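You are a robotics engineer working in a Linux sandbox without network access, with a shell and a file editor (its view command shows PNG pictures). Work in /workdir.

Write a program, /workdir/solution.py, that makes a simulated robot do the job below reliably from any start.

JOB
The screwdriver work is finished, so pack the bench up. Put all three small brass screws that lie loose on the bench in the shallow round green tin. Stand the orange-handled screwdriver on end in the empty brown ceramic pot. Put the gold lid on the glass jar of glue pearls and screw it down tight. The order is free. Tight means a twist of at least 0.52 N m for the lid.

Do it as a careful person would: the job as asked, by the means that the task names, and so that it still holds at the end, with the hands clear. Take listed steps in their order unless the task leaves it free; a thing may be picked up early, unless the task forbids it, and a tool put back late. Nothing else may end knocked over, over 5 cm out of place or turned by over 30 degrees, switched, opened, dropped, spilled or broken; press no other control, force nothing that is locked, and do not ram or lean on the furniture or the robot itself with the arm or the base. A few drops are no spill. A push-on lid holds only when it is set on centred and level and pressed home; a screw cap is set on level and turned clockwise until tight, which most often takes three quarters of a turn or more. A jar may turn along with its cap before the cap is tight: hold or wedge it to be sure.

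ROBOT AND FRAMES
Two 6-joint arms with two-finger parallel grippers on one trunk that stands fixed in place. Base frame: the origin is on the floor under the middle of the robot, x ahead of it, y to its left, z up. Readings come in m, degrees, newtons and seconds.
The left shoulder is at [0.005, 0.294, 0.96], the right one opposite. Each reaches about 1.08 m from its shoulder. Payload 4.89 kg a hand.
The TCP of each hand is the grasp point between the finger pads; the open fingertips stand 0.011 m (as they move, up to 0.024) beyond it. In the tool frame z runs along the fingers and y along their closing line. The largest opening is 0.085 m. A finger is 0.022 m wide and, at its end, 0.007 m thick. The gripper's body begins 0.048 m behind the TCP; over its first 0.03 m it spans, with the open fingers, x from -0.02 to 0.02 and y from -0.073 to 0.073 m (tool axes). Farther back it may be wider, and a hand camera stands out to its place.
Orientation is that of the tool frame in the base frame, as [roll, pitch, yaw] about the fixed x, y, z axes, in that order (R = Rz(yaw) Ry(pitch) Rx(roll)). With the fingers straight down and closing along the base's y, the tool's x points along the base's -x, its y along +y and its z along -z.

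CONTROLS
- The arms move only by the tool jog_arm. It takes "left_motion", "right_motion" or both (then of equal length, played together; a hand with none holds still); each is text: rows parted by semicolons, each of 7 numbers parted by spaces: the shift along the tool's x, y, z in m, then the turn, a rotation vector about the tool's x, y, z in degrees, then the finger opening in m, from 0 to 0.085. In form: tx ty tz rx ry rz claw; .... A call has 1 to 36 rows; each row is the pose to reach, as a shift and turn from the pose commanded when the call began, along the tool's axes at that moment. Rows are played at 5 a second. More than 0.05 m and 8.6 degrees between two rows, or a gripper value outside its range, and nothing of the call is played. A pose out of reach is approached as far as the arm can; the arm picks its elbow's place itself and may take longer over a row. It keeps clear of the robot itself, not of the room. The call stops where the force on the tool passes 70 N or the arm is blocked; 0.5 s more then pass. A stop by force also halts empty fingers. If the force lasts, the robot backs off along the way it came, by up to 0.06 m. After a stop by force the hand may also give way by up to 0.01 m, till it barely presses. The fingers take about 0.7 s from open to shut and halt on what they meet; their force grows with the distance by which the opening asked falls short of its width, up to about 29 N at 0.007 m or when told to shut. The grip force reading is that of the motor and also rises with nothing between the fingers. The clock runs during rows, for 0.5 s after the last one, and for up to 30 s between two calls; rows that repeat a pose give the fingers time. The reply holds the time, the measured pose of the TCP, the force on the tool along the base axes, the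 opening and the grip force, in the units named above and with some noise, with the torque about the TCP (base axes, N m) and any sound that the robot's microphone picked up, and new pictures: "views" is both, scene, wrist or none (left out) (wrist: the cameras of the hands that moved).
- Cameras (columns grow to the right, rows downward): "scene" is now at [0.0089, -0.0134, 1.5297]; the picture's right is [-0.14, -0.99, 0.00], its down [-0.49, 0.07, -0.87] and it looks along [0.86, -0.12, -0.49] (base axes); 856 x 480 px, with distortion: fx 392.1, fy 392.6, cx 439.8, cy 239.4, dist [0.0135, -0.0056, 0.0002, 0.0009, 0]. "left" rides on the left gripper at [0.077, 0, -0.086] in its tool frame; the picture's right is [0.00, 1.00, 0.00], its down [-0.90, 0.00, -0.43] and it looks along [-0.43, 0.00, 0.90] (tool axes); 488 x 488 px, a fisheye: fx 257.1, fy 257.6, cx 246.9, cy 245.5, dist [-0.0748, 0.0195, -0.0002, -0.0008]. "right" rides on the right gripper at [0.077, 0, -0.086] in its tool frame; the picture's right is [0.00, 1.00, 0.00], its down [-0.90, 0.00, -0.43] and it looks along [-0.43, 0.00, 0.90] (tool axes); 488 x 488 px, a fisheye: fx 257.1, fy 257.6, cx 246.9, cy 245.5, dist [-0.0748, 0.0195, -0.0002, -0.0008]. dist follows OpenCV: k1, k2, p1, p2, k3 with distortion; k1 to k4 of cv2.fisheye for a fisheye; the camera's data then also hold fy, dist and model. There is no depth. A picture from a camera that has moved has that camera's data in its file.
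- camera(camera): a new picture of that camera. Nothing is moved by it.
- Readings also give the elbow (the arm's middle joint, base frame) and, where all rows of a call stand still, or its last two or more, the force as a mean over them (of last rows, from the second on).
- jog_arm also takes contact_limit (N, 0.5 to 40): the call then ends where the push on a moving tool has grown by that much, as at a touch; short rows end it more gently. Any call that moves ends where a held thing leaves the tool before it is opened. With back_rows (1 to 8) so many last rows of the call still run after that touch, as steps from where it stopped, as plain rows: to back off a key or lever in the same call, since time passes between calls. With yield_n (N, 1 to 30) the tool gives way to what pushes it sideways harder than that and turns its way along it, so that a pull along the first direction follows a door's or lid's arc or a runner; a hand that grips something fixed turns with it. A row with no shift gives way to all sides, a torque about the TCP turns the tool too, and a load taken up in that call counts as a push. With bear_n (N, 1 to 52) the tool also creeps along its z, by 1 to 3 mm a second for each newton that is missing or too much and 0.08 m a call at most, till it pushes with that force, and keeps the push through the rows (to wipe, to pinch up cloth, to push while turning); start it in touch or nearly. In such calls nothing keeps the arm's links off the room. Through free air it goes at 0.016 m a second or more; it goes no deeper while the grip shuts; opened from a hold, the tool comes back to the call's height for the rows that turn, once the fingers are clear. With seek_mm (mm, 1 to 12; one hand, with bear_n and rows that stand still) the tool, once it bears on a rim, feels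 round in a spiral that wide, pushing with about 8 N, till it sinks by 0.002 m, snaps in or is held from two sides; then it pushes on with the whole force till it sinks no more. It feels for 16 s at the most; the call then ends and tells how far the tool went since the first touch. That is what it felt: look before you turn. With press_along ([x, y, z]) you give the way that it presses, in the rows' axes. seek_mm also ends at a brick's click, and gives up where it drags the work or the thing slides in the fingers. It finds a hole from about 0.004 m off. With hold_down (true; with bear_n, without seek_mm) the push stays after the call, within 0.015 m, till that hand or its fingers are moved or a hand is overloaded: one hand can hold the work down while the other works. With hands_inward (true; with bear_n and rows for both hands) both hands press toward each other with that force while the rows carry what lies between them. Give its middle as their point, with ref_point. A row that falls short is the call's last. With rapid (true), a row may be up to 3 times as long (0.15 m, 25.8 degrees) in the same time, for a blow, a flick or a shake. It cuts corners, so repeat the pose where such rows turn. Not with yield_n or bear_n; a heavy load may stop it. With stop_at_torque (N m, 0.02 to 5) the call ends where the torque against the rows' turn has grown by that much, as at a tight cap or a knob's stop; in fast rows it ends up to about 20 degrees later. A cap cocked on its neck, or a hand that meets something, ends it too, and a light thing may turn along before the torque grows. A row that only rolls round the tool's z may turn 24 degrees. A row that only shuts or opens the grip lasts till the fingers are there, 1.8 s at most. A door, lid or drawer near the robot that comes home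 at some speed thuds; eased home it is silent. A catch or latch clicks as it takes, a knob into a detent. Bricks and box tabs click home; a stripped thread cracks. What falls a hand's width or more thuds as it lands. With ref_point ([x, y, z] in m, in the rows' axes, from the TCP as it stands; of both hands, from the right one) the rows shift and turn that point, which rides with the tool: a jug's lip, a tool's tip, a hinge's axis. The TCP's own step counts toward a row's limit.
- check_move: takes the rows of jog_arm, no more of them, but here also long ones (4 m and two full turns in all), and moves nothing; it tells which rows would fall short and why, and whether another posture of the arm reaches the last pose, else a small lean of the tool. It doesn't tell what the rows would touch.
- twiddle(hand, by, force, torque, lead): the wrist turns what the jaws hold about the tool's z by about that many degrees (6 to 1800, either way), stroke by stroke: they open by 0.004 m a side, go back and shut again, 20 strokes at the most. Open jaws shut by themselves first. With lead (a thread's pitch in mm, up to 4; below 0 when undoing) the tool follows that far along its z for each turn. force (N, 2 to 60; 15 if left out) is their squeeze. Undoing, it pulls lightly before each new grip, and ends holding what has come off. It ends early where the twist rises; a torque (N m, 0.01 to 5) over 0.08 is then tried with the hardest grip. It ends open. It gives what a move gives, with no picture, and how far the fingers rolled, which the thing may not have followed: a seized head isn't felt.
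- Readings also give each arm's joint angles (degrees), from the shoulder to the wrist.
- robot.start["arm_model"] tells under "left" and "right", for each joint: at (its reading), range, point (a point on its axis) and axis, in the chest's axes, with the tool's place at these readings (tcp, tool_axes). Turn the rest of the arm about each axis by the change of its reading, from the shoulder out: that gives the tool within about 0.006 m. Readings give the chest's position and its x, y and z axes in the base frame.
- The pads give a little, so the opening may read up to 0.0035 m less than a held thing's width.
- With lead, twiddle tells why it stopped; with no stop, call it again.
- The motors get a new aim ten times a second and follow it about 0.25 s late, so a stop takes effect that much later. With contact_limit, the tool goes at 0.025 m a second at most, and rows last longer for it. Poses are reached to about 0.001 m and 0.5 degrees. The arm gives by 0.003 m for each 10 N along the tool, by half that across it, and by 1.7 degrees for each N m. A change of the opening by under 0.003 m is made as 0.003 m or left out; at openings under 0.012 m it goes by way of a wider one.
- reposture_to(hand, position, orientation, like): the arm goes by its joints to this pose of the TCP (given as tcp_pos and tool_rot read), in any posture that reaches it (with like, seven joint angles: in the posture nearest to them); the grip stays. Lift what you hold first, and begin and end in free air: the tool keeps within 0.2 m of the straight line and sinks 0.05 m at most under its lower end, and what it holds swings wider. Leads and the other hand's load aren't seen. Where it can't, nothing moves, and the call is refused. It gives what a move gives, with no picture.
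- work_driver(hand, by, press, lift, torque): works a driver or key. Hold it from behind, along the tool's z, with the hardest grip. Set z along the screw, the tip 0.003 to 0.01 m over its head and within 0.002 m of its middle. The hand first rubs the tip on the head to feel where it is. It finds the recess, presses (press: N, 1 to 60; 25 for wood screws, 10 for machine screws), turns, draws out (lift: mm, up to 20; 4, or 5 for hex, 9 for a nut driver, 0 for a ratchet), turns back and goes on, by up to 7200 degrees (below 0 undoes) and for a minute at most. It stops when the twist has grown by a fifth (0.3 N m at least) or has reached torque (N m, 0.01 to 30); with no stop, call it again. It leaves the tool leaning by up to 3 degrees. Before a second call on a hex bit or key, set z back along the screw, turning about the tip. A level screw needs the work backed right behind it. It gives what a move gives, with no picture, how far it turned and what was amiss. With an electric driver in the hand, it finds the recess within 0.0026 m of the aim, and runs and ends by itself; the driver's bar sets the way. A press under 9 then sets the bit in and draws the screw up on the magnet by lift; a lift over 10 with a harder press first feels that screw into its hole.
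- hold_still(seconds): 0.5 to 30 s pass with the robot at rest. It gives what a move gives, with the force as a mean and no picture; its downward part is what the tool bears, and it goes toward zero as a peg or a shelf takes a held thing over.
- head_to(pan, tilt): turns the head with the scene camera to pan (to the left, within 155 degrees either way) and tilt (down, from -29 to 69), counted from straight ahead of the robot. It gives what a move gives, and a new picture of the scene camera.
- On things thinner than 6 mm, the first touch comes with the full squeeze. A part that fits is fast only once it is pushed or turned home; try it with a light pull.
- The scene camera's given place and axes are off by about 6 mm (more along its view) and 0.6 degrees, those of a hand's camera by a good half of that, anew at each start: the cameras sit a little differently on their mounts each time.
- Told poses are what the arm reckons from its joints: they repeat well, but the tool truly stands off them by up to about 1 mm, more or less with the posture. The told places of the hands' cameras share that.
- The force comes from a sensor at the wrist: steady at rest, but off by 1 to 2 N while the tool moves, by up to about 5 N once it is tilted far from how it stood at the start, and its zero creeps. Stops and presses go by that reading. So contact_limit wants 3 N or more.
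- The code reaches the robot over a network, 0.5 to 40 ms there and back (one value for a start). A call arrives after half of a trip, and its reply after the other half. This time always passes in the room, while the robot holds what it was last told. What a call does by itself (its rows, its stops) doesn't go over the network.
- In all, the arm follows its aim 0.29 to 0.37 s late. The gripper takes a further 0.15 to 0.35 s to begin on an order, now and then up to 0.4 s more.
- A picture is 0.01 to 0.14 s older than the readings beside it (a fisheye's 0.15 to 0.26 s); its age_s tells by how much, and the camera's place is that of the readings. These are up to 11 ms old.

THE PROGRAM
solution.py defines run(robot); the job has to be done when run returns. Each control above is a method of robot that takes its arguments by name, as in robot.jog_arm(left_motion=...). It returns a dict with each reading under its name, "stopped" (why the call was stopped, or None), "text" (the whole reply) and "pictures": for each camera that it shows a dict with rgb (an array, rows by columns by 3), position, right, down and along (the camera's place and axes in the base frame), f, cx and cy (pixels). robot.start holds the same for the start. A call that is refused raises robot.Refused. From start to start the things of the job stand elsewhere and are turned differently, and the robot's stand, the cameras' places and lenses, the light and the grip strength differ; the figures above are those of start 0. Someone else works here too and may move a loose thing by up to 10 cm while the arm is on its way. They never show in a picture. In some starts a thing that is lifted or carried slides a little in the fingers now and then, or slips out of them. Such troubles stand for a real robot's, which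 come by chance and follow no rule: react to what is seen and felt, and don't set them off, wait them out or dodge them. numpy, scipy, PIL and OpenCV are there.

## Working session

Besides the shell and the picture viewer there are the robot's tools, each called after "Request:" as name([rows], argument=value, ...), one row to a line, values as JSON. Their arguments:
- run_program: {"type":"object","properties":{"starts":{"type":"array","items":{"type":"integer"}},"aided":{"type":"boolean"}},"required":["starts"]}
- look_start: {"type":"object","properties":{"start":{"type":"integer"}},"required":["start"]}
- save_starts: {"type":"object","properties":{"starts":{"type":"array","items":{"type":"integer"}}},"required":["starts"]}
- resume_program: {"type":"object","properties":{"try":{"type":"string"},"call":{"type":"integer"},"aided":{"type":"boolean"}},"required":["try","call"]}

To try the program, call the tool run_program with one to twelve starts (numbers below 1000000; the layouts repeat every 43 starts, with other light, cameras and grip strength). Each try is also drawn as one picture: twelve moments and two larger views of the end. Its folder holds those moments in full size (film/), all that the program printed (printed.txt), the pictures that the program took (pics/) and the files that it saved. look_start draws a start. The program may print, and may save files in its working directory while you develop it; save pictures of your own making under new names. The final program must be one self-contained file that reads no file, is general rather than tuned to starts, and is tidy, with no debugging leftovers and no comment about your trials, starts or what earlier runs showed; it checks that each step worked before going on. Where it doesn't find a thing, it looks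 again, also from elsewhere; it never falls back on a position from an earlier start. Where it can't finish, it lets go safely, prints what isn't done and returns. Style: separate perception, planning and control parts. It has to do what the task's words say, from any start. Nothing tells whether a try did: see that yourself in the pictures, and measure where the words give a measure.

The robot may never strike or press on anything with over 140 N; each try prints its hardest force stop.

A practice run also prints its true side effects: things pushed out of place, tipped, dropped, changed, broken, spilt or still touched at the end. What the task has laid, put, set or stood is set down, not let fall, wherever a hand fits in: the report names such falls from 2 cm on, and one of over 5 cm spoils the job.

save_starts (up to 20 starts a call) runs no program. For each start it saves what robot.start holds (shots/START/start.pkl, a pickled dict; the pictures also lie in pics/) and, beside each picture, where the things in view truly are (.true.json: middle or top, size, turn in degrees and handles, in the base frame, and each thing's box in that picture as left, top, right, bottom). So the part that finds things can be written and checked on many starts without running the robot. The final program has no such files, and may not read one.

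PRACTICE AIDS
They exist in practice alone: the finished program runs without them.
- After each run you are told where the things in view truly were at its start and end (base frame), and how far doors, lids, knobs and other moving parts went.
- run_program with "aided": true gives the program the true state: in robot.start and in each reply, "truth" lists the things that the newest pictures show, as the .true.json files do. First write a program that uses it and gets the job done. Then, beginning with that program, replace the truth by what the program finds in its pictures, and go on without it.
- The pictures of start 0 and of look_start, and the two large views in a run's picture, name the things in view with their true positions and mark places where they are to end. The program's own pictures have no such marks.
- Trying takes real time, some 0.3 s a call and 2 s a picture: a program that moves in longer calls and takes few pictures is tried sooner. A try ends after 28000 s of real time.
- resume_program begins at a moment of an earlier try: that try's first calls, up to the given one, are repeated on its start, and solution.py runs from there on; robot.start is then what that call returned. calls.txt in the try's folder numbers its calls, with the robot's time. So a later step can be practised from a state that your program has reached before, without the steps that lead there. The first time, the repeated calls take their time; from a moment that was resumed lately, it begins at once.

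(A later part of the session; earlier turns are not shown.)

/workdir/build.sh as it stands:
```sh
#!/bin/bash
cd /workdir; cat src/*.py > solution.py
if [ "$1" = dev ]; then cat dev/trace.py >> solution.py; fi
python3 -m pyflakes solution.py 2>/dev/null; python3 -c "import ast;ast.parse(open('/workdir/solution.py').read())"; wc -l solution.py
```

```bash
cd /workdir && cat src/70_job.py; cat dev/trace.py; cat dev/brief.py
```

```text
# ======================================================================================
# The job
# ======================================================================================

SCREW_COUNT = 3
MOST_FAILURES = 8


class Job:
    """The three parts of the job, each of which can be taken up again after trouble."""

    def __init__(self, robot):
        self.worker = Worker(robot)
        self.bench, self.planner = self.worker.bench, self.worker.planner
        self.tried_places = []
        self.lid_is_tight = False

    def the(self, kind):
        for thing in self.bench.all_of(kind):
            return thing
        raise Trouble(f"the {kind.name} was not found")

    def next_screw(self):
        """The best sighting of a screw, those tried before coming last; a doubtful one is looked at first."""
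        for screw in sorted(self.bench.all_of(SCREW), key=lambda thing: -thing.fit + 0.1 * sum(
                apart(thing.place, place) < 0.01 for place in self.tried_places)):
            self.tried_places.append(screw.place)
            try:
                if screw.doubtful:
                    self.worker.inspect(screw)
                return screw
            except OutOfSight:
                self.bench.things.remove(screw)
        for screw in self.bench.standing:
            self.worker.topple(screw)
        raise Trouble("no further screw was found lying on the bench")

    def pack_screws(self):
        tin = self.the(TIN)
        while True:
            count, taken = screws_in(tin, self.worker.inspect(tin))
            if min(count, len(self.worker.lifted[SCREW.name])) >= SCREW_COUNT:
                return
            screw = self.next_screw()
            self.worker.carry(screw, lambda: tin_goals(tin, taken))
            self.bench.things.remove(screw)

    def move_jar(self, jar, place):
        if apart(jar.place, place) > 0.015:
            self.worker.carry(jar, lambda: bench_goals([place]))

    def seal_jar(self):
        jar = self.the(JAR)
        if not self.lid_is_tight:
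            self.worker.inspect(jar)
            self.worker.park()
            self.move_jar(jar, self.planner.work_place(jar, self.bench.all_of(LID)))
            if jar.kind is not SHUT_JAR:
                lid = self.the(LID)
                self.worker.carry(lid, lambda: jar_goals(jar))
                self.bench.things.remove(lid)
                jar.kind = SHUT_JAR
            capping = self.planner.capping(jar)
            if not capping:
                raise Trouble("the hands cannot both work on the jar where it stands")
            try:
                self.worker.take_hold(capping, jar)
                self.worker.screw_down(capping, jar)
                self.lid_is_tight = True
            finally:
                if capping.holder.wrist < 0:
                    self.worker.give_up_hold(capping.holder)
            self.worker.park()
        if self.worker.lifted[JAR.name]:
            self.move_jar(jar, self.worker.lifted[JAR.name][0])

    def stand_driver(self):
        pot = self.the(POT)
        if pot.kind is FULL_POT:
            return
        driver = self.the(DRIVER)
        self.worker.inspect(pot)
        self.worker.carry(driver, lambda: pot_goals(pot))
        self.bench.things.remove(driver)
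        pot.kind = FULL_POT
        hand = min(self.worker.hands, key=lambda each: apart(each.pose[:3, 3], pot.place))
        if not collar_shows(pot, [hand.look()]):
            raise Trouble("the screwdriver does not show in the pot")

    @staticmethod
    def attempt(*steps):
        """Takes the steps in turn and tells whether they all went through; no fault may leave a load aloft."""
        try:
            for step in steps:
                step()
        except Exception as trouble:
            print(f"Trouble: {trouble}.")
            return False
        return True

    def run(self):
        undone = {self.pack_screws: "the screws are not all in the tin",
                  self.seal_jar: "the jar does not stand in its place with the lid tight",
                  self.stand_driver: "the screwdriver does not stand in the pot"}
        failures, up_to_date = Counter(), False
        while undone:
            part = min(undone, key=lambda each: failures[each] // (MOST_FAILURES // 2))
            if failures[part] >= MOST_FAILURES:
                break
            preparations = () if up_to_date else (self.worker.empty_hands, self.worker.survey)
            up_to_date = self.attempt(*preparations, part)
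            if up_to_date:
                del undone[part]
            else:
                failures[part] += 1
        self.attempt(self.worker.empty_hands)
        self.attempt(self.worker.park)
        for complaint in undone.values():
            print(f"Not done: {complaint}.")


def run(robot):
    Job(robot).run()


# ---- development tracing (not part of the final program)
import pickle, time, functools, traceback
_LOG = []; _TRUTH = {}; _T0 = time.process_time()
_NAMES = {'green tin': 'tin', 'brush jar': 'pot', 'jar of glue pearls': 'jar', 'lid': 'lid', 'cross screwdriver': 'screwdriver', 'spare capstan': 'screw'}
_file = open('trace.txt', 'w')
def _say(*a):
    print(*a, file=_file, flush=True)
def _desc(T):
    y, l, r = Rotation.from_matrix(T[:3, :3]).as_euler('xyz', degrees=True)[::-1]
    return '(%.4f %.4f %.4f h%d l%d r%d)' % (T[0, 3], T[1, 3], T[2, 3] - 0.935, round(wrap(y - 180)), round(l), round(wrap(180 - r)))
_N = [0]; _JOB = []; _RIG = []
_call = Rig.call
def _traced_call(self, control, **k):
    _N[0] += 1; _RIG[:] = [self]
    r = _call(self, control, **k)
    side = k.get('hand') or k.get('camera') or ('left' if 'left_motion' in k else 'right')
    extra = ' '.join(l for l in r['text'].split('\n') if ': [' not in l and not l.startswith(('time', 'left_', 'right_', 'taken')))[:150]
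    if control == 'camera':
        _LOG.append((_N[0], side, r, dict(self.readings, pictures=None)))
        _TRUTH.clear()
        for t in r.get('truth', []):
            if t['name'] in _NAMES: _TRUTH.setdefault(_NAMES[t['name']], []).append(t)
        _say('   ', _N[0], 'camera', side, 'pic', len(_LOG) - 1)
        for h in _JOB[0].worker.hands:
            if h.load and h.side == side:
                _LOG[-1][3]['load'] = (h.load.thing.kind.name, h.load.local)
                F = h.pose @ h.load.local; k_ = h.load.thing.kind
                mid = transform(F, [[0, 0, k_.axis_height if isinstance(k_, Long) else k_.height / 2]])[0]
                for t in sorted(_TRUTH.get(k_.name, []), key=lambda t: np.linalg.norm(t['centre'] - mid))[:1]:
                    _say('  LOAD', k_.name, 'pic', len(_LOG) - 1, 'true-expected in tool mm', (h.pose[:3, :3].T @ (t['centre'] - mid) * 1e3).round(), 'tilt', t['tilt'])
    elif control != 'hold_still':
        R = self.readings
        T = make_pose(R[side + '_tcp_pos'], Rotation.from_euler('xyz', R[side + '_tool_rot'], degrees=True).as_matrix())
        _say('   ', _N[0], '%.0fs' % R['time'], side[0], control[:3], len(k.get(side + '_motion', '').split(';')), ''.join(x[0] for x in k if x not in (side + '_motion',)), _desc(T), 'w%.4f' % R[side + '_width'], R[side + '_contact_force'], 'g%.0f' % R[side + '_grip_force'], 'Tz', R[side + '_torque'][2], extra)
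    return r
Rig.call = _traced_call
def _err(thing):
    c = _TRUTH.get(thing.kind.name)
    txt = '%s (%.4f %.4f h%d) fit %.2f' % (thing.kind.name, *thing.place[:2], thing.heading, thing.fit)
    if not c: return txt
    t = min(c, key=lambda t: apart(t['centre'], thing.place))
    return txt + ' err (%.0f %.0f) z%.3f yaw%+.0f tilt%d' % (*((thing.place[:2] - t['centre'][:2]) * 1e3), t['centre'][2] - 0.935, wrap(thing.heading - t['yaw']), t['tilt'])
def _wrap(cls, name, after=None):
    f = getattr(cls, name)
    @functools.wraps(f)
    def g(*a, **k):
        _say(name, *[x.kind.name for x in a if isinstance(x, Thing)], 'cpu %.0f' % (time.process_time() - _T0))
        try:
            r = f(*a, **k)
        except Trouble as e:
            _say('!!', name, e, {n: [(t['centre'], t['tilt']) for t in v] for n, v in _TRUTH.items()} if name == 'relocate' else ''); raise
        except Exception as e:
            if not getattr(e, 'told', 0): print(traceback.format_exc()); e.told = 1
            raise
        if after: _say('  ->', after(r, *a))
        return r
    setattr(cls, name, g)
_wrap(Bench, 'relocate', lambda r, s, t, *a: _err(t))
_wrap(Bench, 'review')
_wrap(Bench, 'find_things', lambda r, s, *a: 'level %.4f edge %.3f\n     ' % (s.level, s.edge) + '\n     '.join(map(_err, s.things)))
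_wrap(Planner, 'transfer', lambda r, *a: r and '%s %s o%.3f cost %.1f' % (r[0].side, _desc(r[1].pose), r[1].opening, r[1].cost))
_wrap(Planner, 'capping', lambda r, *a: r and '%s %s t%d/%d cost %.1f' % (r.holder.side, _desc(r.hold), r.heading, r.sweep, r.cost))
_wrap(Hand, 'wrench', lambda r, *a: r)
for _n in ('pick', 'place', 'inspect', 'take_hold', 'screw_down', 'survey', 'put_back'): _wrap(Worker, _n)
_wrap(Hand, 'sense', lambda r, *a: r.round(2).tolist())
_orange = orange_area
def orange_area(p, r, v):
    x = _orange(p, r, v)
    _say('  ORANGE %s %.0f %.2f' % ('butt' if r < 0.02 else 'collar', x[0] * 1e6, x[1]))
    return x
for _n in ('pack_screws', 'seal_jar', 'stand_driver'): _wrap(Job, _n)
_screws_in = screws_in
def screws_in(tin, view):
    r = _screws_in(tin, view); _say('  TIN count', r[0], 'area %.0f' % (len(r[1]) * 5 * 0.25), 'pic', len(_LOG) - 1); return r
def run(robot):
    job = Job(robot); _JOB.append(job)
    try:
        job.run()
    except Exception:
        print(traceback.format_exc())
    finally:
        pickle.dump(dict(log=_LOG, mounts={h.side: h.lens.mount for h in job.worker.hands}, level=job.bench.level, edge=job.bench.edge, relief=job.bench.relief), open('log.pkl', 'wb'))
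        print('calls', _N[0], 'time', _RIG[0].readings['time'], 'cpu %.0f' % (time.process_time() - _T0))
import sys,glob,re
for d in sorted(glob.glob(f'/workdir/runs/{sys.argv[1]}*'),key=lambda d:int(d.split('start')[-1])):
    print('==',d.split('/')[-1]); last=''; out=[]; pic=''; call=''
    for l in open(d+'/trace.txt'):
        l=l.rstrip()
        m=re.match(r'    (\d+) ',l)
        if m: call=m.group(1)
        if 'camera' in l: pic=l.split()[-1]
        if l.startswith('!!'):
            msg=l.split(' ',2)[2]
            if not last.startswith('!!') : out.append(f'\n  !! call {call} pic {pic}: '+msg[:330]+'\n  ')
        elif l.startswith('  LOAD'):
            v=[abs(float(x)) for x in re.search(r'\[(.*)\]',l).group(1).split()]
            if max(v)>(6 if 'driver' in l else 2.5) or ('driver' not in l and 'screw' not in l and int(l.split()[-1])>1): out.append(l.strip().replace('true-expected in tool mm','')+';')
        elif l.startswith('  TIN'): out.append('tin%s/%s;'%(l.split()[2],l.split()[4]))
        elif l.startswith('  ->') and last.startswith('transfer') and 'cost' in l:
            if float(l.split()[-1])>1.5: out.append('%s %s c%s;'%(last.split()[1][-6:],' '.join(l.split()[5:8]).rstrip(')'),l.split()[-1]))
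        elif l.startswith('  ->') and last.startswith('relocate'):
            m=re.search(r'fit ([\d.]+)(?: err \((\S+) (\S+)\))?',l); e=max(abs(float(m.group(2))),abs(float(m.group(3)))) if m.group(2) else 0
            if e>(6 if 'driver' in l else 3) or float(m.group(1))<0.55: out.append('%s p%s fit%s e%d;'%(l.split()[1],pic,m.group(1),e))
        elif l.startswith('  ->') and re.fullmatch(r'  -> [\d.]+',l): out.append('twist %.2f;'%float(l.split()[-1]))
        elif l.startswith('  ORANGE'): out.append('%s%s;'%(l.split()[1][0],l.split()[2]))
        elif ' bh (' in l: out.append('seat%s;'%l.split()[8][2:])
        elif l.startswith('pick jar'): out.append('move jar;')
        last=l
    g=[int(x) for x in re.findall(r' g(\d+) Tz',open(d+'/trace.txt').read())]
    print('  '+' '.join(out),'grip',max(g,default=0))
```

```bash
cd /workdir && ./build.sh dev && cp -r src /tmp/src_029
```

```text
2090 solution.py
```

Request:
run_program(starts=[13,15,19,20,23,24,25,26,27,29,3,22], aided=true)

```text
start 13: the program ran to its end; ended at 618 s after 224 calls; force stops 0; side effects: none; picture: runs/029_start13/film.png
truly, at the start (base frame, m): spare capstan middle [0.854, 0.048, 0.94], turned 109.0 degrees; green tin middle [0.739, -0.489, 0.945], turned 177.0 degrees; spare capstan middle [0.783, -0.116, 0.94], turned 31.0 degrees; cross screwdriver middle [0.68, 0.054, 0.95], turned -97.0 degrees; brush jar middle [0.812, -0.221, 0.977], turned 37.0 degrees; jar of glue pearls middle [0.84, 0.338, 0.989], turned -174.0 degrees
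truly, at the end (base frame, m): spare capstan middle [0.723, -0.492, 0.944], turned 7.0 degrees; green tin middle [0.739, -0.491, 0.945], turned 177.0 degrees; spare capstan middle [0.755, -0.492, 0.944], turned -177.0 degrees; spare capstan middle [0.742, -0.472, 0.944], turned -69.0 degrees; cross screwdriver middle [0.796, -0.208, 1.04], turned 141.0 degrees; brush jar middle [0.811, -0.221, 0.977], turned 36.0 degrees; jar of glue pearls middle [0.842, 0.335, 0.989], turned -180.0 degrees
truly, parts that move: kitchen scale tare button slides from 0 (shut) to 2 (open) mm: -0 at the start, -0 to -0 on the way, -0 at the end; glue pot switch turns from -14 (shut) to 14 (open) degrees: -14 at the start, -14 to -14 on the way, -14 at the end; jacket thermometer needle turns from 0 (shut) to 270 (open) degrees: 0 at the start, 0 to 0 on the way, 0 at the end; white piano key one turns from 0 (shut) to 2 (open) degrees: -0 at the start, -0 to -0 on the way, -0 at the end
Trouble: the screw does not show where it was expected.
calls 224 time 617.9 cpu 109

start 15: the program ran to its end; ended at 509 s after 204 calls; force stops 0; side effects: none; picture: runs/029_start15/film.png
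truly, at the start (base frame, m): green tin middle [0.771, -0.422, 0.945], turned 45.0 degrees; spare capstan middle [0.65, -0.374, 0.94], turned 119.0 degrees; spare capstan middle [0.603, 0.084, 0.94], turned -153.0 degrees; cross screwdriver middle [0.667, 0.043, 0.95], turned 97.0 degrees; brush jar middle [0.754, -0.042, 0.977], turned 82.0 degrees; jar of glue pearls middle [0.774, 0.124, 0.989], turned 81.0 degrees
truly, at the end (base frame, m): spare capstan middle [0.792, -0.429, 0.942], turned -168.0 degrees; green tin middle [0.771, -0.422, 0.945], turned 45.0 degrees; spare capstan middle [0.768, -0.439, 0.943], turned 103.0 degrees; spare capstan middle [0.773, -0.408, 0.944], turned -101.0 degrees; cross screwdriver middle [0.749, -0.044, 1.04], turned -165.0 degrees; brush jar middle [0.754, -0.042, 0.977], turned 82.0 degrees; jar of glue pearls middle [0.777, 0.123, 0.989], turned 82.0 degrees; polishing rag middle [0.712, 0.745, 0.938], its own corners [[0.601, 0.832, 0.938], [0.628, 0.635, 0.941], [0.823, 0.661, 0.939], [0.8, 0.854, 0.938]], 100% lying open
truly, parts that move: glue pot switch turns from -14 (shut) to 14 (open) degrees: -14 at the start, -14 to -14 on the way, -14 at the end; kitchen scale tare button slides from 0 (shut) to 2 (open) mm: -0 at the start, -0 to -0 on the way, -0 at the end; jacket thermometer needle turns from 0 (shut) to 270 (open) degrees: 0 at the start, 0 to 0 on the way, 0 at the end
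calls 204 time 509.1 cpu 76

start 19: the program ran to its end; ended at 491 s after 186 calls; force stops 0; side effects: none; picture: runs/029_start19/film.png
truly, at the start (base frame, m): spare capstan middle [0.646, 0.011, 0.94], turned -80.0 degrees; green tin middle [0.799, -0.48, 0.945], turned -114.0 degrees; spare capstan middle [0.685, -0.281, 0.94], turned -148.0 degrees; spare capstan middle [0.667, -0.233, 0.94], turned 137.0 degrees; cross screwdriver middle [0.71, 0.06, 0.95], turned -90.0 degrees; brush jar middle [0.797, -0.063, 0.977], turned -139.0 degrees; jar of glue pearls middle [0.819, 0.337, 0.989], turned -159.0 degrees
truly, at the end (base frame, m): green tin middle [0.799, -0.48, 0.945], turned -114.0 degrees; spare capstan middle [0.812, -0.467, 0.944], turned -143.0 degrees; spare capstan middle [0.785, -0.49, 0.944], turned 43.0 degrees; cross screwdriver middle [0.785, -0.074, 1.04], turned -136.0 degrees; brush jar middle [0.797, -0.063, 0.977], turned -137.0 degrees; jar of glue pearls middle [0.82, 0.336, 0.989], turned -160.0 degrees
truly, parts that move: glue pot switch turns from -14 (shut) to 14 (open) degrees: -14 at the start, -14 to -14 on the way, -14 at the end; kitchen scale tare button slides from 0 (shut) to 2 (open) mm: -0 at the start, -0 to -0 on the way, -0 at the end; jacket thermometer needle turns from 0 (shut) to 270 (open) degrees: 0 at the start, 0 to 0 on the way, 0 at the end
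calls 186 time 490.6 cpu 69

start 20: the program ran to its end; ended at 564 s after 231 calls; force stops 0; side effects: none; picture: runs/029_start20/film.png
truly, at the start (base frame, m): green tin middle [0.756, -0.123, 0.945], turned 103.0 degrees; spare capstan middle [0.597, 0.013, 0.94], turned 111.0 degrees; cross screwdriver middle [0.667, 0.154, 0.95], turned -104.0 degrees; brush jar middle [0.718, -0.001, 0.977], turned 168.0 degrees; jar of glue pearls middle [0.774, 0.185, 0.989], turned -5.0 degrees
truly, at the end (base frame, m): spare capstan middle [0.761, -0.137, 0.944], turned 109.0 degrees; green tin middle [0.756, -0.123, 0.945], turned 103.0 degrees; spare capstan middle [0.766, -0.105, 0.942], turned -156.0 degrees; cross screwdriver middle [0.711, 0.001, 1.04], turned 155.0 degrees; brush jar middle [0.718, -0.001, 0.977], turned 169.0 degrees; jar of glue pearls middle [0.774, 0.188, 0.989], turned -5.0 degrees; green tape strip middle [0.627, -0.897, 0.99], turned -90.0 degrees
truly, parts that move: glue pot switch turns from -14 (shut) to 14 (open) degrees: -14 at the start, -14 to -14 on the way, -14 at the end; kitchen scale tare button slides from 0 (shut) to 2 (open) mm: -0 at the start, -0 to -0 on the way, -0 at the end; jacket thermometer needle turns from 0 (shut) to 270 (open) degrees: 0 at the start, 0 to 0 on the way, 0 at the end
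calls 231 time 564.2 cpu 91

start 23: the program ran to its end; ended at 702 s after 238 calls; force stops 0; side effects: none; picture: runs/029_start23/film.png
truly, at the start (base frame, m): spare capstan middle [0.755, -0.345, 0.94], turned -147.0 degrees; green tin middle [0.802, -0.416, 0.945], turned 93.0 degrees; spare capstan middle [0.664, -0.218, 0.94], turned 157.0 degrees; cross screwdriver middle [0.617, 0.002, 0.95], turned 90.0 degrees; brush jar middle [0.78, 0.057, 0.977], turned 66.0 degrees; jar of glue pearls middle [0.63, 0.261, 0.989], turned 122.0 degrees; lid middle [0.72, 0.25, 0.942], turned -90.0 degrees
truly, at the end (base frame, m): green tin middle [0.802, -0.416, 0.945], turned 93.0 degrees; spare capstan middle [0.787, -0.429, 0.944], turned 45.0 degrees; cross screwdriver middle [0.784, 0.057, 1.04], turned -162.0 degrees; brush jar middle [0.78, 0.056, 0.977], turned 65.0 degrees; jar of glue pearls middle [0.629, 0.259, 0.989], turned 122.0 degrees
truly, parts that move: glue pot switch turns from -14 (shut) to 14 (open) degrees: -14 at the start, -14 to -14 on the way, -14 at the end; kitchen scale tare button slides from 0 (shut) to 2 (open) mm: -0 at the start, -0 to -0 on the way, -0 at the end; jacket thermometer needle turns from 0 (shut) to 270 (open) degrees: 0 at the start, 0 to 0 on the way, 0 at the end
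Trouble: the screw does not show where it was expected.
Trouble: the screw slipped in the fingers.
calls 238 time 702.2 cpu 149

start 24: the program ran to its end; ended at 607 s after 224 calls; force stops 0; side effects: none; picture: runs/029_start24/film.png
truly, at the start (base frame, m): green tin middle [0.9, -0.46, 0.945], turned 5.0 degrees; cross screwdriver middle [0.721, 0.047, 0.95], turned 96.0 degrees; brush jar middle [0.851, 0.066, 0.977], turned 95.0 degrees; jar of glue pearls middle [0.829, 0.365, 0.989], turned -132.0 degrees
truly, at the end (base frame, m): green tin middle [0.9, -0.46, 0.945], turned 5.0 degrees; cross screwdriver middle [0.865, 0.069, 1.041], turned 15.0 degrees; brush jar middle [0.851, 0.065, 0.977], turned 95.0 degrees; jar of glue pearls middle [0.829, 0.363, 0.989], turned -133.0 degrees
truly, parts that move: glue pot switch turns from -14 (shut) to 14 (open) degrees: -14 at the start, -14 to -14 on the way, -14 at the end; kitchen scale tare button slides from 0 (shut) to 2 (open) mm: -0 at the start, -0 to -0 on the way, -0 at the end; jacket thermometer needle turns from 0 (shut) to 270 (open) degrees: 0 at the start, 0 to 0 on the way, 0 at the end
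Trouble: the screw does not show where it was expected.
calls 224 time 606.5 cpu 103

start 25: the program ran to its end; ended at 595 s after 227 calls; force stops 0; side effects: none; picture: runs/029_start25/film.png
truly, at the start (base frame, m): spare capstan middle [0.651, -0.148, 0.94], turned 78.0 degrees; green tin middle [0.802, -0.201, 0.945], turned 142.0 degrees; spare capstan middle [0.773, 0.036, 0.94], turned -170.0 degrees; spare capstan middle [0.649, -0.317, 0.94], turned -138.0 degrees; cross screwdriver middle [0.675, 0.041, 0.95], turned -68.0 degrees; brush jar middle [0.818, 0.124, 0.977], turned 161.0 degrees; jar of glue pearls middle [0.846, 0.337, 0.989], turned 73.0 degrees
truly, at the end (base frame, m): spare capstan middle [0.79, -0.213, 0.944], turned 40.0 degrees; green tin middle [0.802, -0.2, 0.945], turned 142.0 degrees; cross screwdriver middle [0.832, 0.132, 1.04], turned 43.0 degrees; brush jar middle [0.818, 0.124, 0.977], turned 161.0 degrees; jar of glue pearls middle [0.848, 0.337, 0.989], turned 73.0 degrees
truly, parts that move: kitchen scale tare button slides from 0 (shut) to 2 (open) mm: -0 at the start, -0 to -0 on the way, -0 at the end; glue pot switch turns from -14 (shut) to 14 (open) degrees: -14 at the start, -14 to -14 on the way, -14 at the end; jacket thermometer needle turns from 0 (shut) to 270 (open) degrees: 0 at the start, 0 to 0 on the way, 0 at the end
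Trouble: the screwdriver does not show where it was expected.
calls 227 time 595.3 cpu 109

start 26: the program ran to its end; ended at 1271 s after 392 calls; force stops 0; side effects: pin tin was pushed out of place; picture: runs/029_start26/film.png
truly, at the start (base frame, m): green tin middle [0.887, -0.348, 0.945], turned -11.0 degrees; spare capstan middle [0.724, -0.29, 0.94], turned 36.0 degrees; cross screwdriver middle [0.804, 0.123, 0.95], turned -13.0 degrees; brush jar middle [0.865, -0.053, 0.977], turned -121.0 degrees; jar of glue pearls middle [0.894, 0.347, 0.989], turned -83.0 degrees
truly, at the end (base frame, m): green tin middle [0.922, -0.397, 0.945], turned -12.0 degrees; cross screwdriver middle [0.804, 0.123, 0.95], turned -13.0 degrees; brush jar middle [0.865, -0.053, 0.977], turned -121.0 degrees; jar of glue pearls middle [0.896, 0.348, 0.989], turned -81.0 degrees
truly, parts that move: glue pot switch turns from -14 (shut) to 14 (open) degrees: -14 at the start, -14 to -14 on the way, -14 at the end; kitchen scale tare button slides from 0 (shut) to 2 (open) mm: -0 at the start, -0 to -0 on the way, -0 at the end; jacket thermometer needle turns from 0 (shut) to 270 (open) degrees: 0 at the start, 0 to 0 on the way, 0 at the end
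Trouble: the screw did not come to rest at the height where it should.
Trouble: no hand can take the screwdriver where it belongs.
Trouble: no hand can take the screwdriver where it belongs.
Trouble: no hand can take the screwdriver where it belongs.
Trouble: no hand can take the screwdriver where it belongs.
Trouble: no hand can take the screwdriver where it belongs.
Trouble: no hand can take the screwdriver where it belongs.
Trouble: no hand can take the screwdriver where it belongs.
Trouble: no hand can take the screwdriver where it belongs.
Not done: the screwdriver does not stand in the pot.
calls 392 time 1270.5 cpu 320

start 27: the program ran to its end; ended at 523 s after 189 calls; force stops 0; side effects: none; picture: runs/029_start27/film.png
truly, at the start (base frame, m): spare capstan middle [0.765, -0.23, 0.94], turned 160.0 degrees; green tin middle [0.725, -0.33, 0.945], turned -56.0 degrees; spare capstan middle [0.896, -0.011, 0.94], turned -63.0 degrees; cross screwdriver middle [0.719, 0.132, 0.95], turned -70.0 degrees; brush jar middle [0.816, -0.107, 0.977], turned 80.0 degrees; jar of glue pearls middle [0.831, 0.096, 0.989], turned 179.0 degrees; lid middle [0.82, 0.25, 0.942], turned -90.0 degrees
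truly, at the end (base frame, m): spare capstan middle [0.728, -0.347, 0.944], turned 102.0 degrees; green tin middle [0.725, -0.33, 0.945], turned -56.0 degrees; spare capstan middle [0.725, -0.312, 0.944], turned -102.0 degrees; spare capstan middle [0.741, -0.326, 0.944], turned -179.0 degrees; cross screwdriver middle [0.83, -0.114, 1.04], turned -25.0 degrees; brush jar middle [0.816, -0.107, 0.977], turned 80.0 degrees; jar of glue pearls middle [0.832, 0.095, 0.989], turned 178.0 degrees
truly, parts that move: glue pot switch turns from -14 (shut) to 14 (open) degrees: -14 at the start, -14 to -14 on the way, -14 at the end; kitchen scale tare button slides from 0 (shut) to 2 (open) mm: -0 at the start, -0 to -0 on the way, -0 at the end; jacket thermometer needle turns from 0 (shut) to 270 (open) degrees: 0 at the start, 0 to 0 on the way, 0 at the end
calls 189 time 523.3 cpu 81

start 29: the program ran to its end; ended at 1145 s after 479 calls; force stops 0; side effects: glue jar/cap on the floor; glue jar broken; spilled 57 ml or g; something was spilt; picture: runs/029_start29/film.png
truly, at the start (base frame, m): spare capstan middle [0.628, -0.302, 0.94], turned 15.0 degrees; green tin middle [0.765, -0.389, 0.945], turned -5.0 degrees; spare capstan middle [0.609, -0.221, 0.94], turned 44.0 degrees; spare capstan middle [0.647, -0.134, 0.94], turned -170.0 degrees; cross screwdriver middle [0.66, 0.06, 0.95], turned -90.0 degrees; brush jar middle [0.735, 0.022, 0.977], turned 32.0 degrees; jar of glue pearls middle [0.609, 0.229, 0.989], turned -83.0 degrees
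truly, at the end (base frame, m): spare capstan middle [0.752, -0.397, 0.943], turned 35.0 degrees; green tin middle [0.765, -0.389, 0.945], turned -5.0 degrees; spare capstan middle [0.752, -0.369, 0.942], turned -26.0 degrees; spare capstan middle [0.776, -0.378, 0.944], turned -139.0 degrees; cross screwdriver middle [0.725, 0.04, 1.04], turned 123.0 degrees; brush jar middle [0.735, 0.022, 0.977], turned 32.0 degrees; jar of glue pearls middle [8.238, -6.887, -59.977], turned -123.0 degrees; polishing rag middle [0.712, 0.745, 0.938], its own corners [[0.601, 0.832, 0.938], [0.628, 0.635, 0.941], [0.823, 0.661, 0.939], [0.8, 0.854, 0.938]], 100% lying open
truly, parts that move: kitchen scale tare button slides from 0 (shut) to 2 (open) mm: -0 at the start, -0 to -0 on the way, -0 at the end; glue pot switch turns from -14 (shut) to 14 (open) degrees: -14 at the start, -14 to -14 on the way, -14 at the end; jacket thermometer needle turns from 0 (shut) to 270 (open) degrees: 0 at the start, 0 to 0 on the way, 0 at the end; liner thermometer needle turns from 0 (shut) to 270 (open) degrees: 0 at the start, 0 to 0 on the way, 0 at the end
Trouble: the screw does not show where it was expected.
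Trouble: the lid does not find its seat on the jar.
Trouble: the jar was not found.
Trouble: the jar was not found.
Trouble: the jar was not found.
Trouble: the jar was not found.
Trouble: the jar was not found.
Trouble: the jar was not found.
Trouble: the jar was not found.
Not done: the jar does not stand in its place with the lid tight.
calls 479 time 1145.5 cpu 308

start 3: the program ran to its end; ended at 516 s after 188 calls; force stops 0; side effects: none; picture: runs/029_start3/film.png
truly, at the start (base frame, m): green tin middle [0.888, -0.298, 0.945], turned 132.0 degrees; cross screwdriver middle [0.734, 0.18, 0.95], turned -101.0 degrees; brush jar middle [0.869, 0.008, 0.977], turned 108.0 degrees; jar of glue pearls middle [0.923, 0.308, 0.989], turned -163.0 degrees
truly, at the end (base frame, m): spare capstan middle [0.891, -0.279, 0.944], turned -94.0 degrees; green tin middle [0.888, -0.298, 0.945], turned 132.0 degrees; spare capstan middle [0.87, -0.292, 0.944], turned -21.0 degrees; spare capstan middle [0.885, -0.318, 0.944], turned 78.0 degrees; cross screwdriver middle [0.882, 0.002, 1.041], turned -29.0 degrees; brush jar middle [0.869, 0.008, 0.977], turned 109.0 degrees; jar of glue pearls middle [0.925, 0.31, 0.989], turned -165.0 degrees
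truly, parts that move: glue pot switch turns from -14 (shut) to 14 (open) degrees: -14 at the start, -14 to -14 on the way, -14 at the end; kitchen scale tare button slides from 0 (shut) to 2 (open) mm: -0 at the start, -0 to -0 on the way, -0 at the end; jacket thermometer needle turns from 0 (shut) to 270 (open) degrees: 0 at the start, 0 to 0 on the way, 0 at the end
calls 188 time 515.7 cpu 68

start 22: the program ran to its end; ended at 603 s after 220 calls; force stops 0; side effects: none; picture: runs/029_start22/film.png
truly, at the start (base frame, m): green tin middle [0.777, -0.402, 0.945], turned -21.0 degrees; cross screwdriver middle [0.68, -0.097, 0.95], turned -122.0 degrees; brush jar middle [0.829, 0.113, 0.977], turned -70.0 degrees; jar of glue pearls middle [0.836, 0.346, 0.989], turned -30.0 degrees
truly, at the end (base frame, m): green tin middle [0.776, -0.403, 0.945], turned -21.0 degrees; cross screwdriver middle [0.824, 0.119, 1.04], turned 121.0 degrees; brush jar middle [0.829, 0.113, 0.977], turned -70.0 degrees; jar of glue pearls middle [0.836, 0.343, 0.989], turned -35.0 degrees
truly, parts that move: glue pot switch turns from -14 (shut) to 14 (open) degrees: -14 at the start, -14 to -14 on the way, -14 at the end; kitchen scale tare button slides from 0 (shut) to 2 (open) mm: -0 at the start, -0 to -0 on the way, -0 at the end; jacket thermometer needle turns from 0 (shut) to 270 (open) degrees: 0 at the start, 0 to 0 on the way, 0 at the end
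Trouble: the jar slipped in the fingers.
calls 220 time 603.2 cpu 106
```

```bash
cd /workdir && python3 dev/brief.py 029
```

```text
== 029_start3
  tin0/0; tin1/128; LOAD screw pic 14  [ 3. -0. -2.] tilt 1; tin2/285; screw h63 l0 r0 c1.7; tin3/446; move jar; LOAD lid pic 22  [ 3. -0. -1.] tilt 0; seat1206; twist 0.80; move jar; jar p25 fit0.45 e2; b321; b0; c347; grip 27
== 029_start13
  tin0/0; tin1/138; screw h97 l16 r-5 c1.7; tin2/301; screw h31 l0 r0 c1.7; screw h28 l16 r0 c1.8; 
  !! call 69 pic 17: the screw does not show where it was expected {'screw': [([0.723, -0.491, 0.944], 9), ([0.858, -0.124, 0.94], 27)], 'tin': [([0.739, -0.491, 0.945], 0)], 'screwdriver': [([0.68, 0.054, 0.95], 0)], 'pot': [([0.812, -0.221, 0.977], 0)], 'jar': [([0.84, 0.338, 0.989], 0)]}
   
  !! call 71 pic 18: the screw does not show where it was expected {'screw': [([0.723, -0.491, 0.944], 9), ([0.858, -0.124, 0.94], 27)], 'tin': [([0.739, -0.491, 0.945], 0)], 'screwdriver': [([0.68, 0.054, 0.95], 0)], 'pot': [([0.812, -0.221, 0.977], 0)], 'jar': [([0.84, 0.338, 0.989], 0)], 'lid': [([0.77, 0.25, 0.942], 0)]}
   tin2/296; screw h172 l-8 r0 c2.2; screw h176 l-8 r0 c2.2; tin3/462; move jar; seat1217; twist 0.76; move jar; b318; b0; c498; grip 39
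== 029_start15
  tin0/0; tin1/136; tin2/272; screw h110 l0 r0 c1.7; screw h107 l0 r0 c1.6; tin3/388; move jar; seat1296; seat1215; twist 0.72; move jar; 
  !! call 175 pic 25: the jar does not show where it was expected {'screw': [([0.792, -0.429, 0.942], 98), ([0.768, -0.439, 0.943], 62), ([0.773, -0.408, 0.944], 9)], 'tin': [([0.771, -0.422, 0.945], 0)], 'screwdriver': [([0.667, 0.043, 0.95], 0)], 'pot': [([0.754, -0.042, 0.977], 0)], 'jar': [([0.737, 0.091, 0.989], 0)], 'lid': [([0.737, 0.091, 1.03
   b327; b0; c418; grip 31
== 029_start19
  tin0/0; tin1/131; tin2/268; LOAD screw pic 17  [-3. -1. -1.] tilt 0; tin3/459; move jar; seat1220; twist 0.74; move jar; b316; b0; c392; grip 38
== 029_start20
  tin0/0; LOAD screw pic 11  [ 0.  0. -3.] tilt 1; tin1/126; tin2/292; tin3/439; seat1285; seat1284; seat1282; seat1282; seat1175; twist 0.72; b316; b0; c418; grip 27
== 029_start22
  tin0/0; screw h45 l24 r0 c1.9; LOAD screw pic 11  [ 0.  3. -0.] tilt 10; tin1/144; tin2/274; screw h-87 l0 r0 c1.7; tin3/449; move jar; jar p20 fit0.59 e4; 
  !! call 89 pic 20: the jar slipped in the fingers
   move jar; seat1213; twist 0.76; move jar; b316; b0; c414; grip 33
== 029_start23
  tin0/0; 
  !! call 35 pic 11: the screw does not show where it was expected {'screw': [([0.755, -0.345, 0.94], 0), ([0.664, -0.218, 0.94], 0), ([0.767, -0.069, 0.94], 45)], 'tin': [([0.802, -0.416, 0.945], 0)], 'screwdriver': [([0.617, 0.002, 0.95], 0)], 'pot': [([0.78, 0.057, 0.977], 0)], 'jar': [([0.63, 0.261, 0.989], 0)]}
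   
  !! call 37 pic 12: the screw does not show where it was expected {'screw': [([0.755, -0.345, 0.94], 0), ([0.664, -0.218, 0.94], 0), ([0.767, -0.069, 0.94], 45)], 'tin': [([0.802, -0.416, 0.945], 0)], 'screwdriver': [([0.617, 0.002, 0.95], 0)], 'pot': [([0.78, 0.057, 0.977], 0)], 'jar': [([0.63, 0.261, 0.989], 0)]}
   tin0/0; tin1/131; LOAD screw pic 27  [ 3. -1. -1.] tilt 46; tin2/262; screw h156 l0 r0 c2.0; screw h158 l0 r0 c1.6; 
  !! call 106 pic 29: the screw slipped in the fingers
   tin2/268; screw h146 l0 r0 c1.8; screw h144 l0 r0 c1.6; tin3/402; seat1198; twist 0.74; b348; b0; c371; grip 35
== 029_start24
  tin0/0; screw p10 fit0.96 e41; 
  !! call 35 pic 11: the screw does not show where it was expected {'screw': [([0.773, -0.333, 0.94], 0), ([0.753, -0.121, 0.94], 27), ([0.738, -0.272, 0.94], 0)], 'tin': [([0.9, -0.46, 0.945], 0)], 'screwdriver': [([0.721, 0.047, 0.95], 0)], 'pot': [([0.851, 0.066, 0.977], 0)], 'jar': [([0.829, 0.365, 0.989], 0)]}
   
  !! call 37 pic 12: the screw does not show where it was expected {'screw': [([0.773, -0.333, 0.94], 0), ([0.753, -0.121, 0.94], 27), ([0.738, -0.272, 0.94], 0)], 'tin': [([0.9, -0.46, 0.945], 0)], 'screwdriver': [([0.721, 0.047, 0.95], 0)], 'pot': [([0.851, 0.066, 0.977], 0)], 'jar': [([0.829, 0.365, 0.989], 0)], 'lid': [([0.82, 0.25, 0.942], 0)]}
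   tin0/0; tin1/129; tin2/244; screw h23 l0 r0 c1.9; tin3/412; move jar; seat1207; twist 0.79; move jar; b339; b0; c355; grip 40
== 029_start25
  tin0/0; tin1/134; tin2/269; tin3/460; move jar; seat1276; seat1200; twist 0.72; move jar; 
  !! call 187 pic 27: the screwdriver does not show where it was expected {'screw': [([0.79, -0.213, 0.944], 9), ([0.819, -0.198, 0.944], 9), ([0.794, -0.186, 0.944], 9)], 'tin': [([0.802, -0.2, 0.945], 0)], 'screwdriver': [([0.715, -0.02, 0.95], 0)], 'pot': [([0.818, 0.124, 0.977], 0)], 'jar': [([0.848, 0.337, 0.989], 0)], 'lid': [([0.848, 0.337, 1.
   
  !! call 189 pic 28: the screwdriver does not show where it was expected {'screw': [([0.79, -0.213, 0.944], 9), ([0.819, -0.198, 0.944], 9), ([0.794, -0.186, 0.944], 9)], 'tin': [([0.802, -0.2, 0.945], 0)], 'screwdriver': [([0.715, -0.02, 0.95], 0)], 'pot': [([0.818, 0.124, 0.977], 0)], 'jar': [([0.848, 0.337, 0.989], 0)], 'lid': [([0.848, 0.337, 1.
   b350; b0; c343; grip 27
== 029_start26
  tin0/0; LOAD screw pic 11  [-5. -2. 10.] tilt 81; 
  !! call 38 pic 11: the screw did not come to rest at the height where it should
   tin0/0; LOAD screw pic 23  [ 3.  1. -2.] tilt 0; tin1/129; LOAD screw pic 26  [-3.  0. -2.] tilt 2; tin2/268; screw p28 fit0.93 e4; LOAD screw pic 29  [-4. -0.  2.] tilt 138; tin3/429; move jar; seat1281; seat1198; twist 0.73; move jar; 
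  !! call 230 pic 38: no hand can take the screwdriver where it belongs
   
  !! call 230 pic 38: no hand can take the screwdriver where it belongs
   
  !! call 253 pic 48: no hand can take the screwdriver where it belongs
   
  !! call 253 pic 48: no hand can take the screwdriver where it belongs
   
  !! call 276 pic 58: no hand can take the screwdriver where it belongs
   
  !! call 276 pic 58: no hand can take the screwdriver where it belongs
   
  !! call 299 pic 68: no hand can take the screwdriver where it belongs
   
  !! call 299 pic 68: no hand can take the screwdriver where it belongs
   
  !! call 322 pic 78: no hand can take the screwdriver where it belongs
   
  !! call 322 pic 78: no hand can take the screwdriver where it belongs
   
  !! call 345 pic 88: no hand can take the screwdriver where it belongs
   
  !! call 345 pic 88: no hand can take the screwdriver where it belongs
   
  !! call 368 pic 98: no hand can take the screwdriver where it belongs
   
  !! call 368 pic 98: no hand can take the screwdriver where it belongs
   
  !! call 391 pic 108: no hand can take the screwdriver where it belongs
   
  !! call 391 pic 108: no hand can take the screwdriver where it belongs
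   grip 26
== 029_start27
  tin0/0; tin1/119; LOAD screw pic 14  [ 3. -1. -1.] tilt 0; tin2/274; screw h141 l-24 r-5 c3.3; screw h138 l-24 r-5 c3.0; tin3/414; move jar; seat1210; twist 0.72; move jar; b329; b0; c252; grip 30
== 029_start29
  tin0/0; 
  !! call 35 pic 11: the screw does not show where it was expected {'screw': [([0.688, -0.222, 0.938], 98), ([0.609, -0.221, 0.94], 0), ([0.647, -0.134, 0.94], 0)], 'tin': [([0.765, -0.389, 0.945], 0)], 'screwdriver': [([0.66, 0.06, 0.95], 0)], 'pot': [([0.735, 0.022, 0.977], 0)], 'jar': [([0.609, 0.229, 0.989], 0)]}
   
  !! call 37 pic 12: the screw does not show where it was expected {'screw': [([0.688, -0.222, 0.938], 98), ([0.609, -0.221, 0.94], 0), ([0.647, -0.134, 0.94], 0)], 'tin': [([0.765, -0.389, 0.945], 0)], 'screwdriver': [([0.66, 0.06, 0.95], 0)], 'pot': [([0.735, 0.022, 0.977], 0)], 'jar': [([0.609, 0.229, 0.989], 0)]}
   tin0/0; tin1/131; LOAD screw pic 27  [-3. -1.  0.] tilt 5; tin2/272; tin3/464; seat1271; seat1228; seat1226; seat1227; seat1226; seat1227; seat1227; seat1227; seat1226; seat1227; seat1228; seat1227; 
  !! call 318 pic 34: the lid does not find its seat on the jar
   
  !! call 342 pic 43: the jar was not found
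   
  !! call 362 pic 52: the jar was not found
   
  !! call 382 pic 61: the jar was not found
   driver h-91 l-25 r11 c1.7; b301; b0; c477; 
  !! call 419 pic 75: the jar was not found
   c608; c651; c562; c22; c627; c0; c0; c457; c668; 
  !! call 439 pic 84: the jar was not found
   c428; c608; c656; c663; c651; c0; c454; c9; c604; 
  !! call 459 pic 93: the jar was not found
   c541; c612; c637; c697; c650; c0; c28; c0; c627; 
  !! call 479 pic 102: the jar was not found
   grip 38
```

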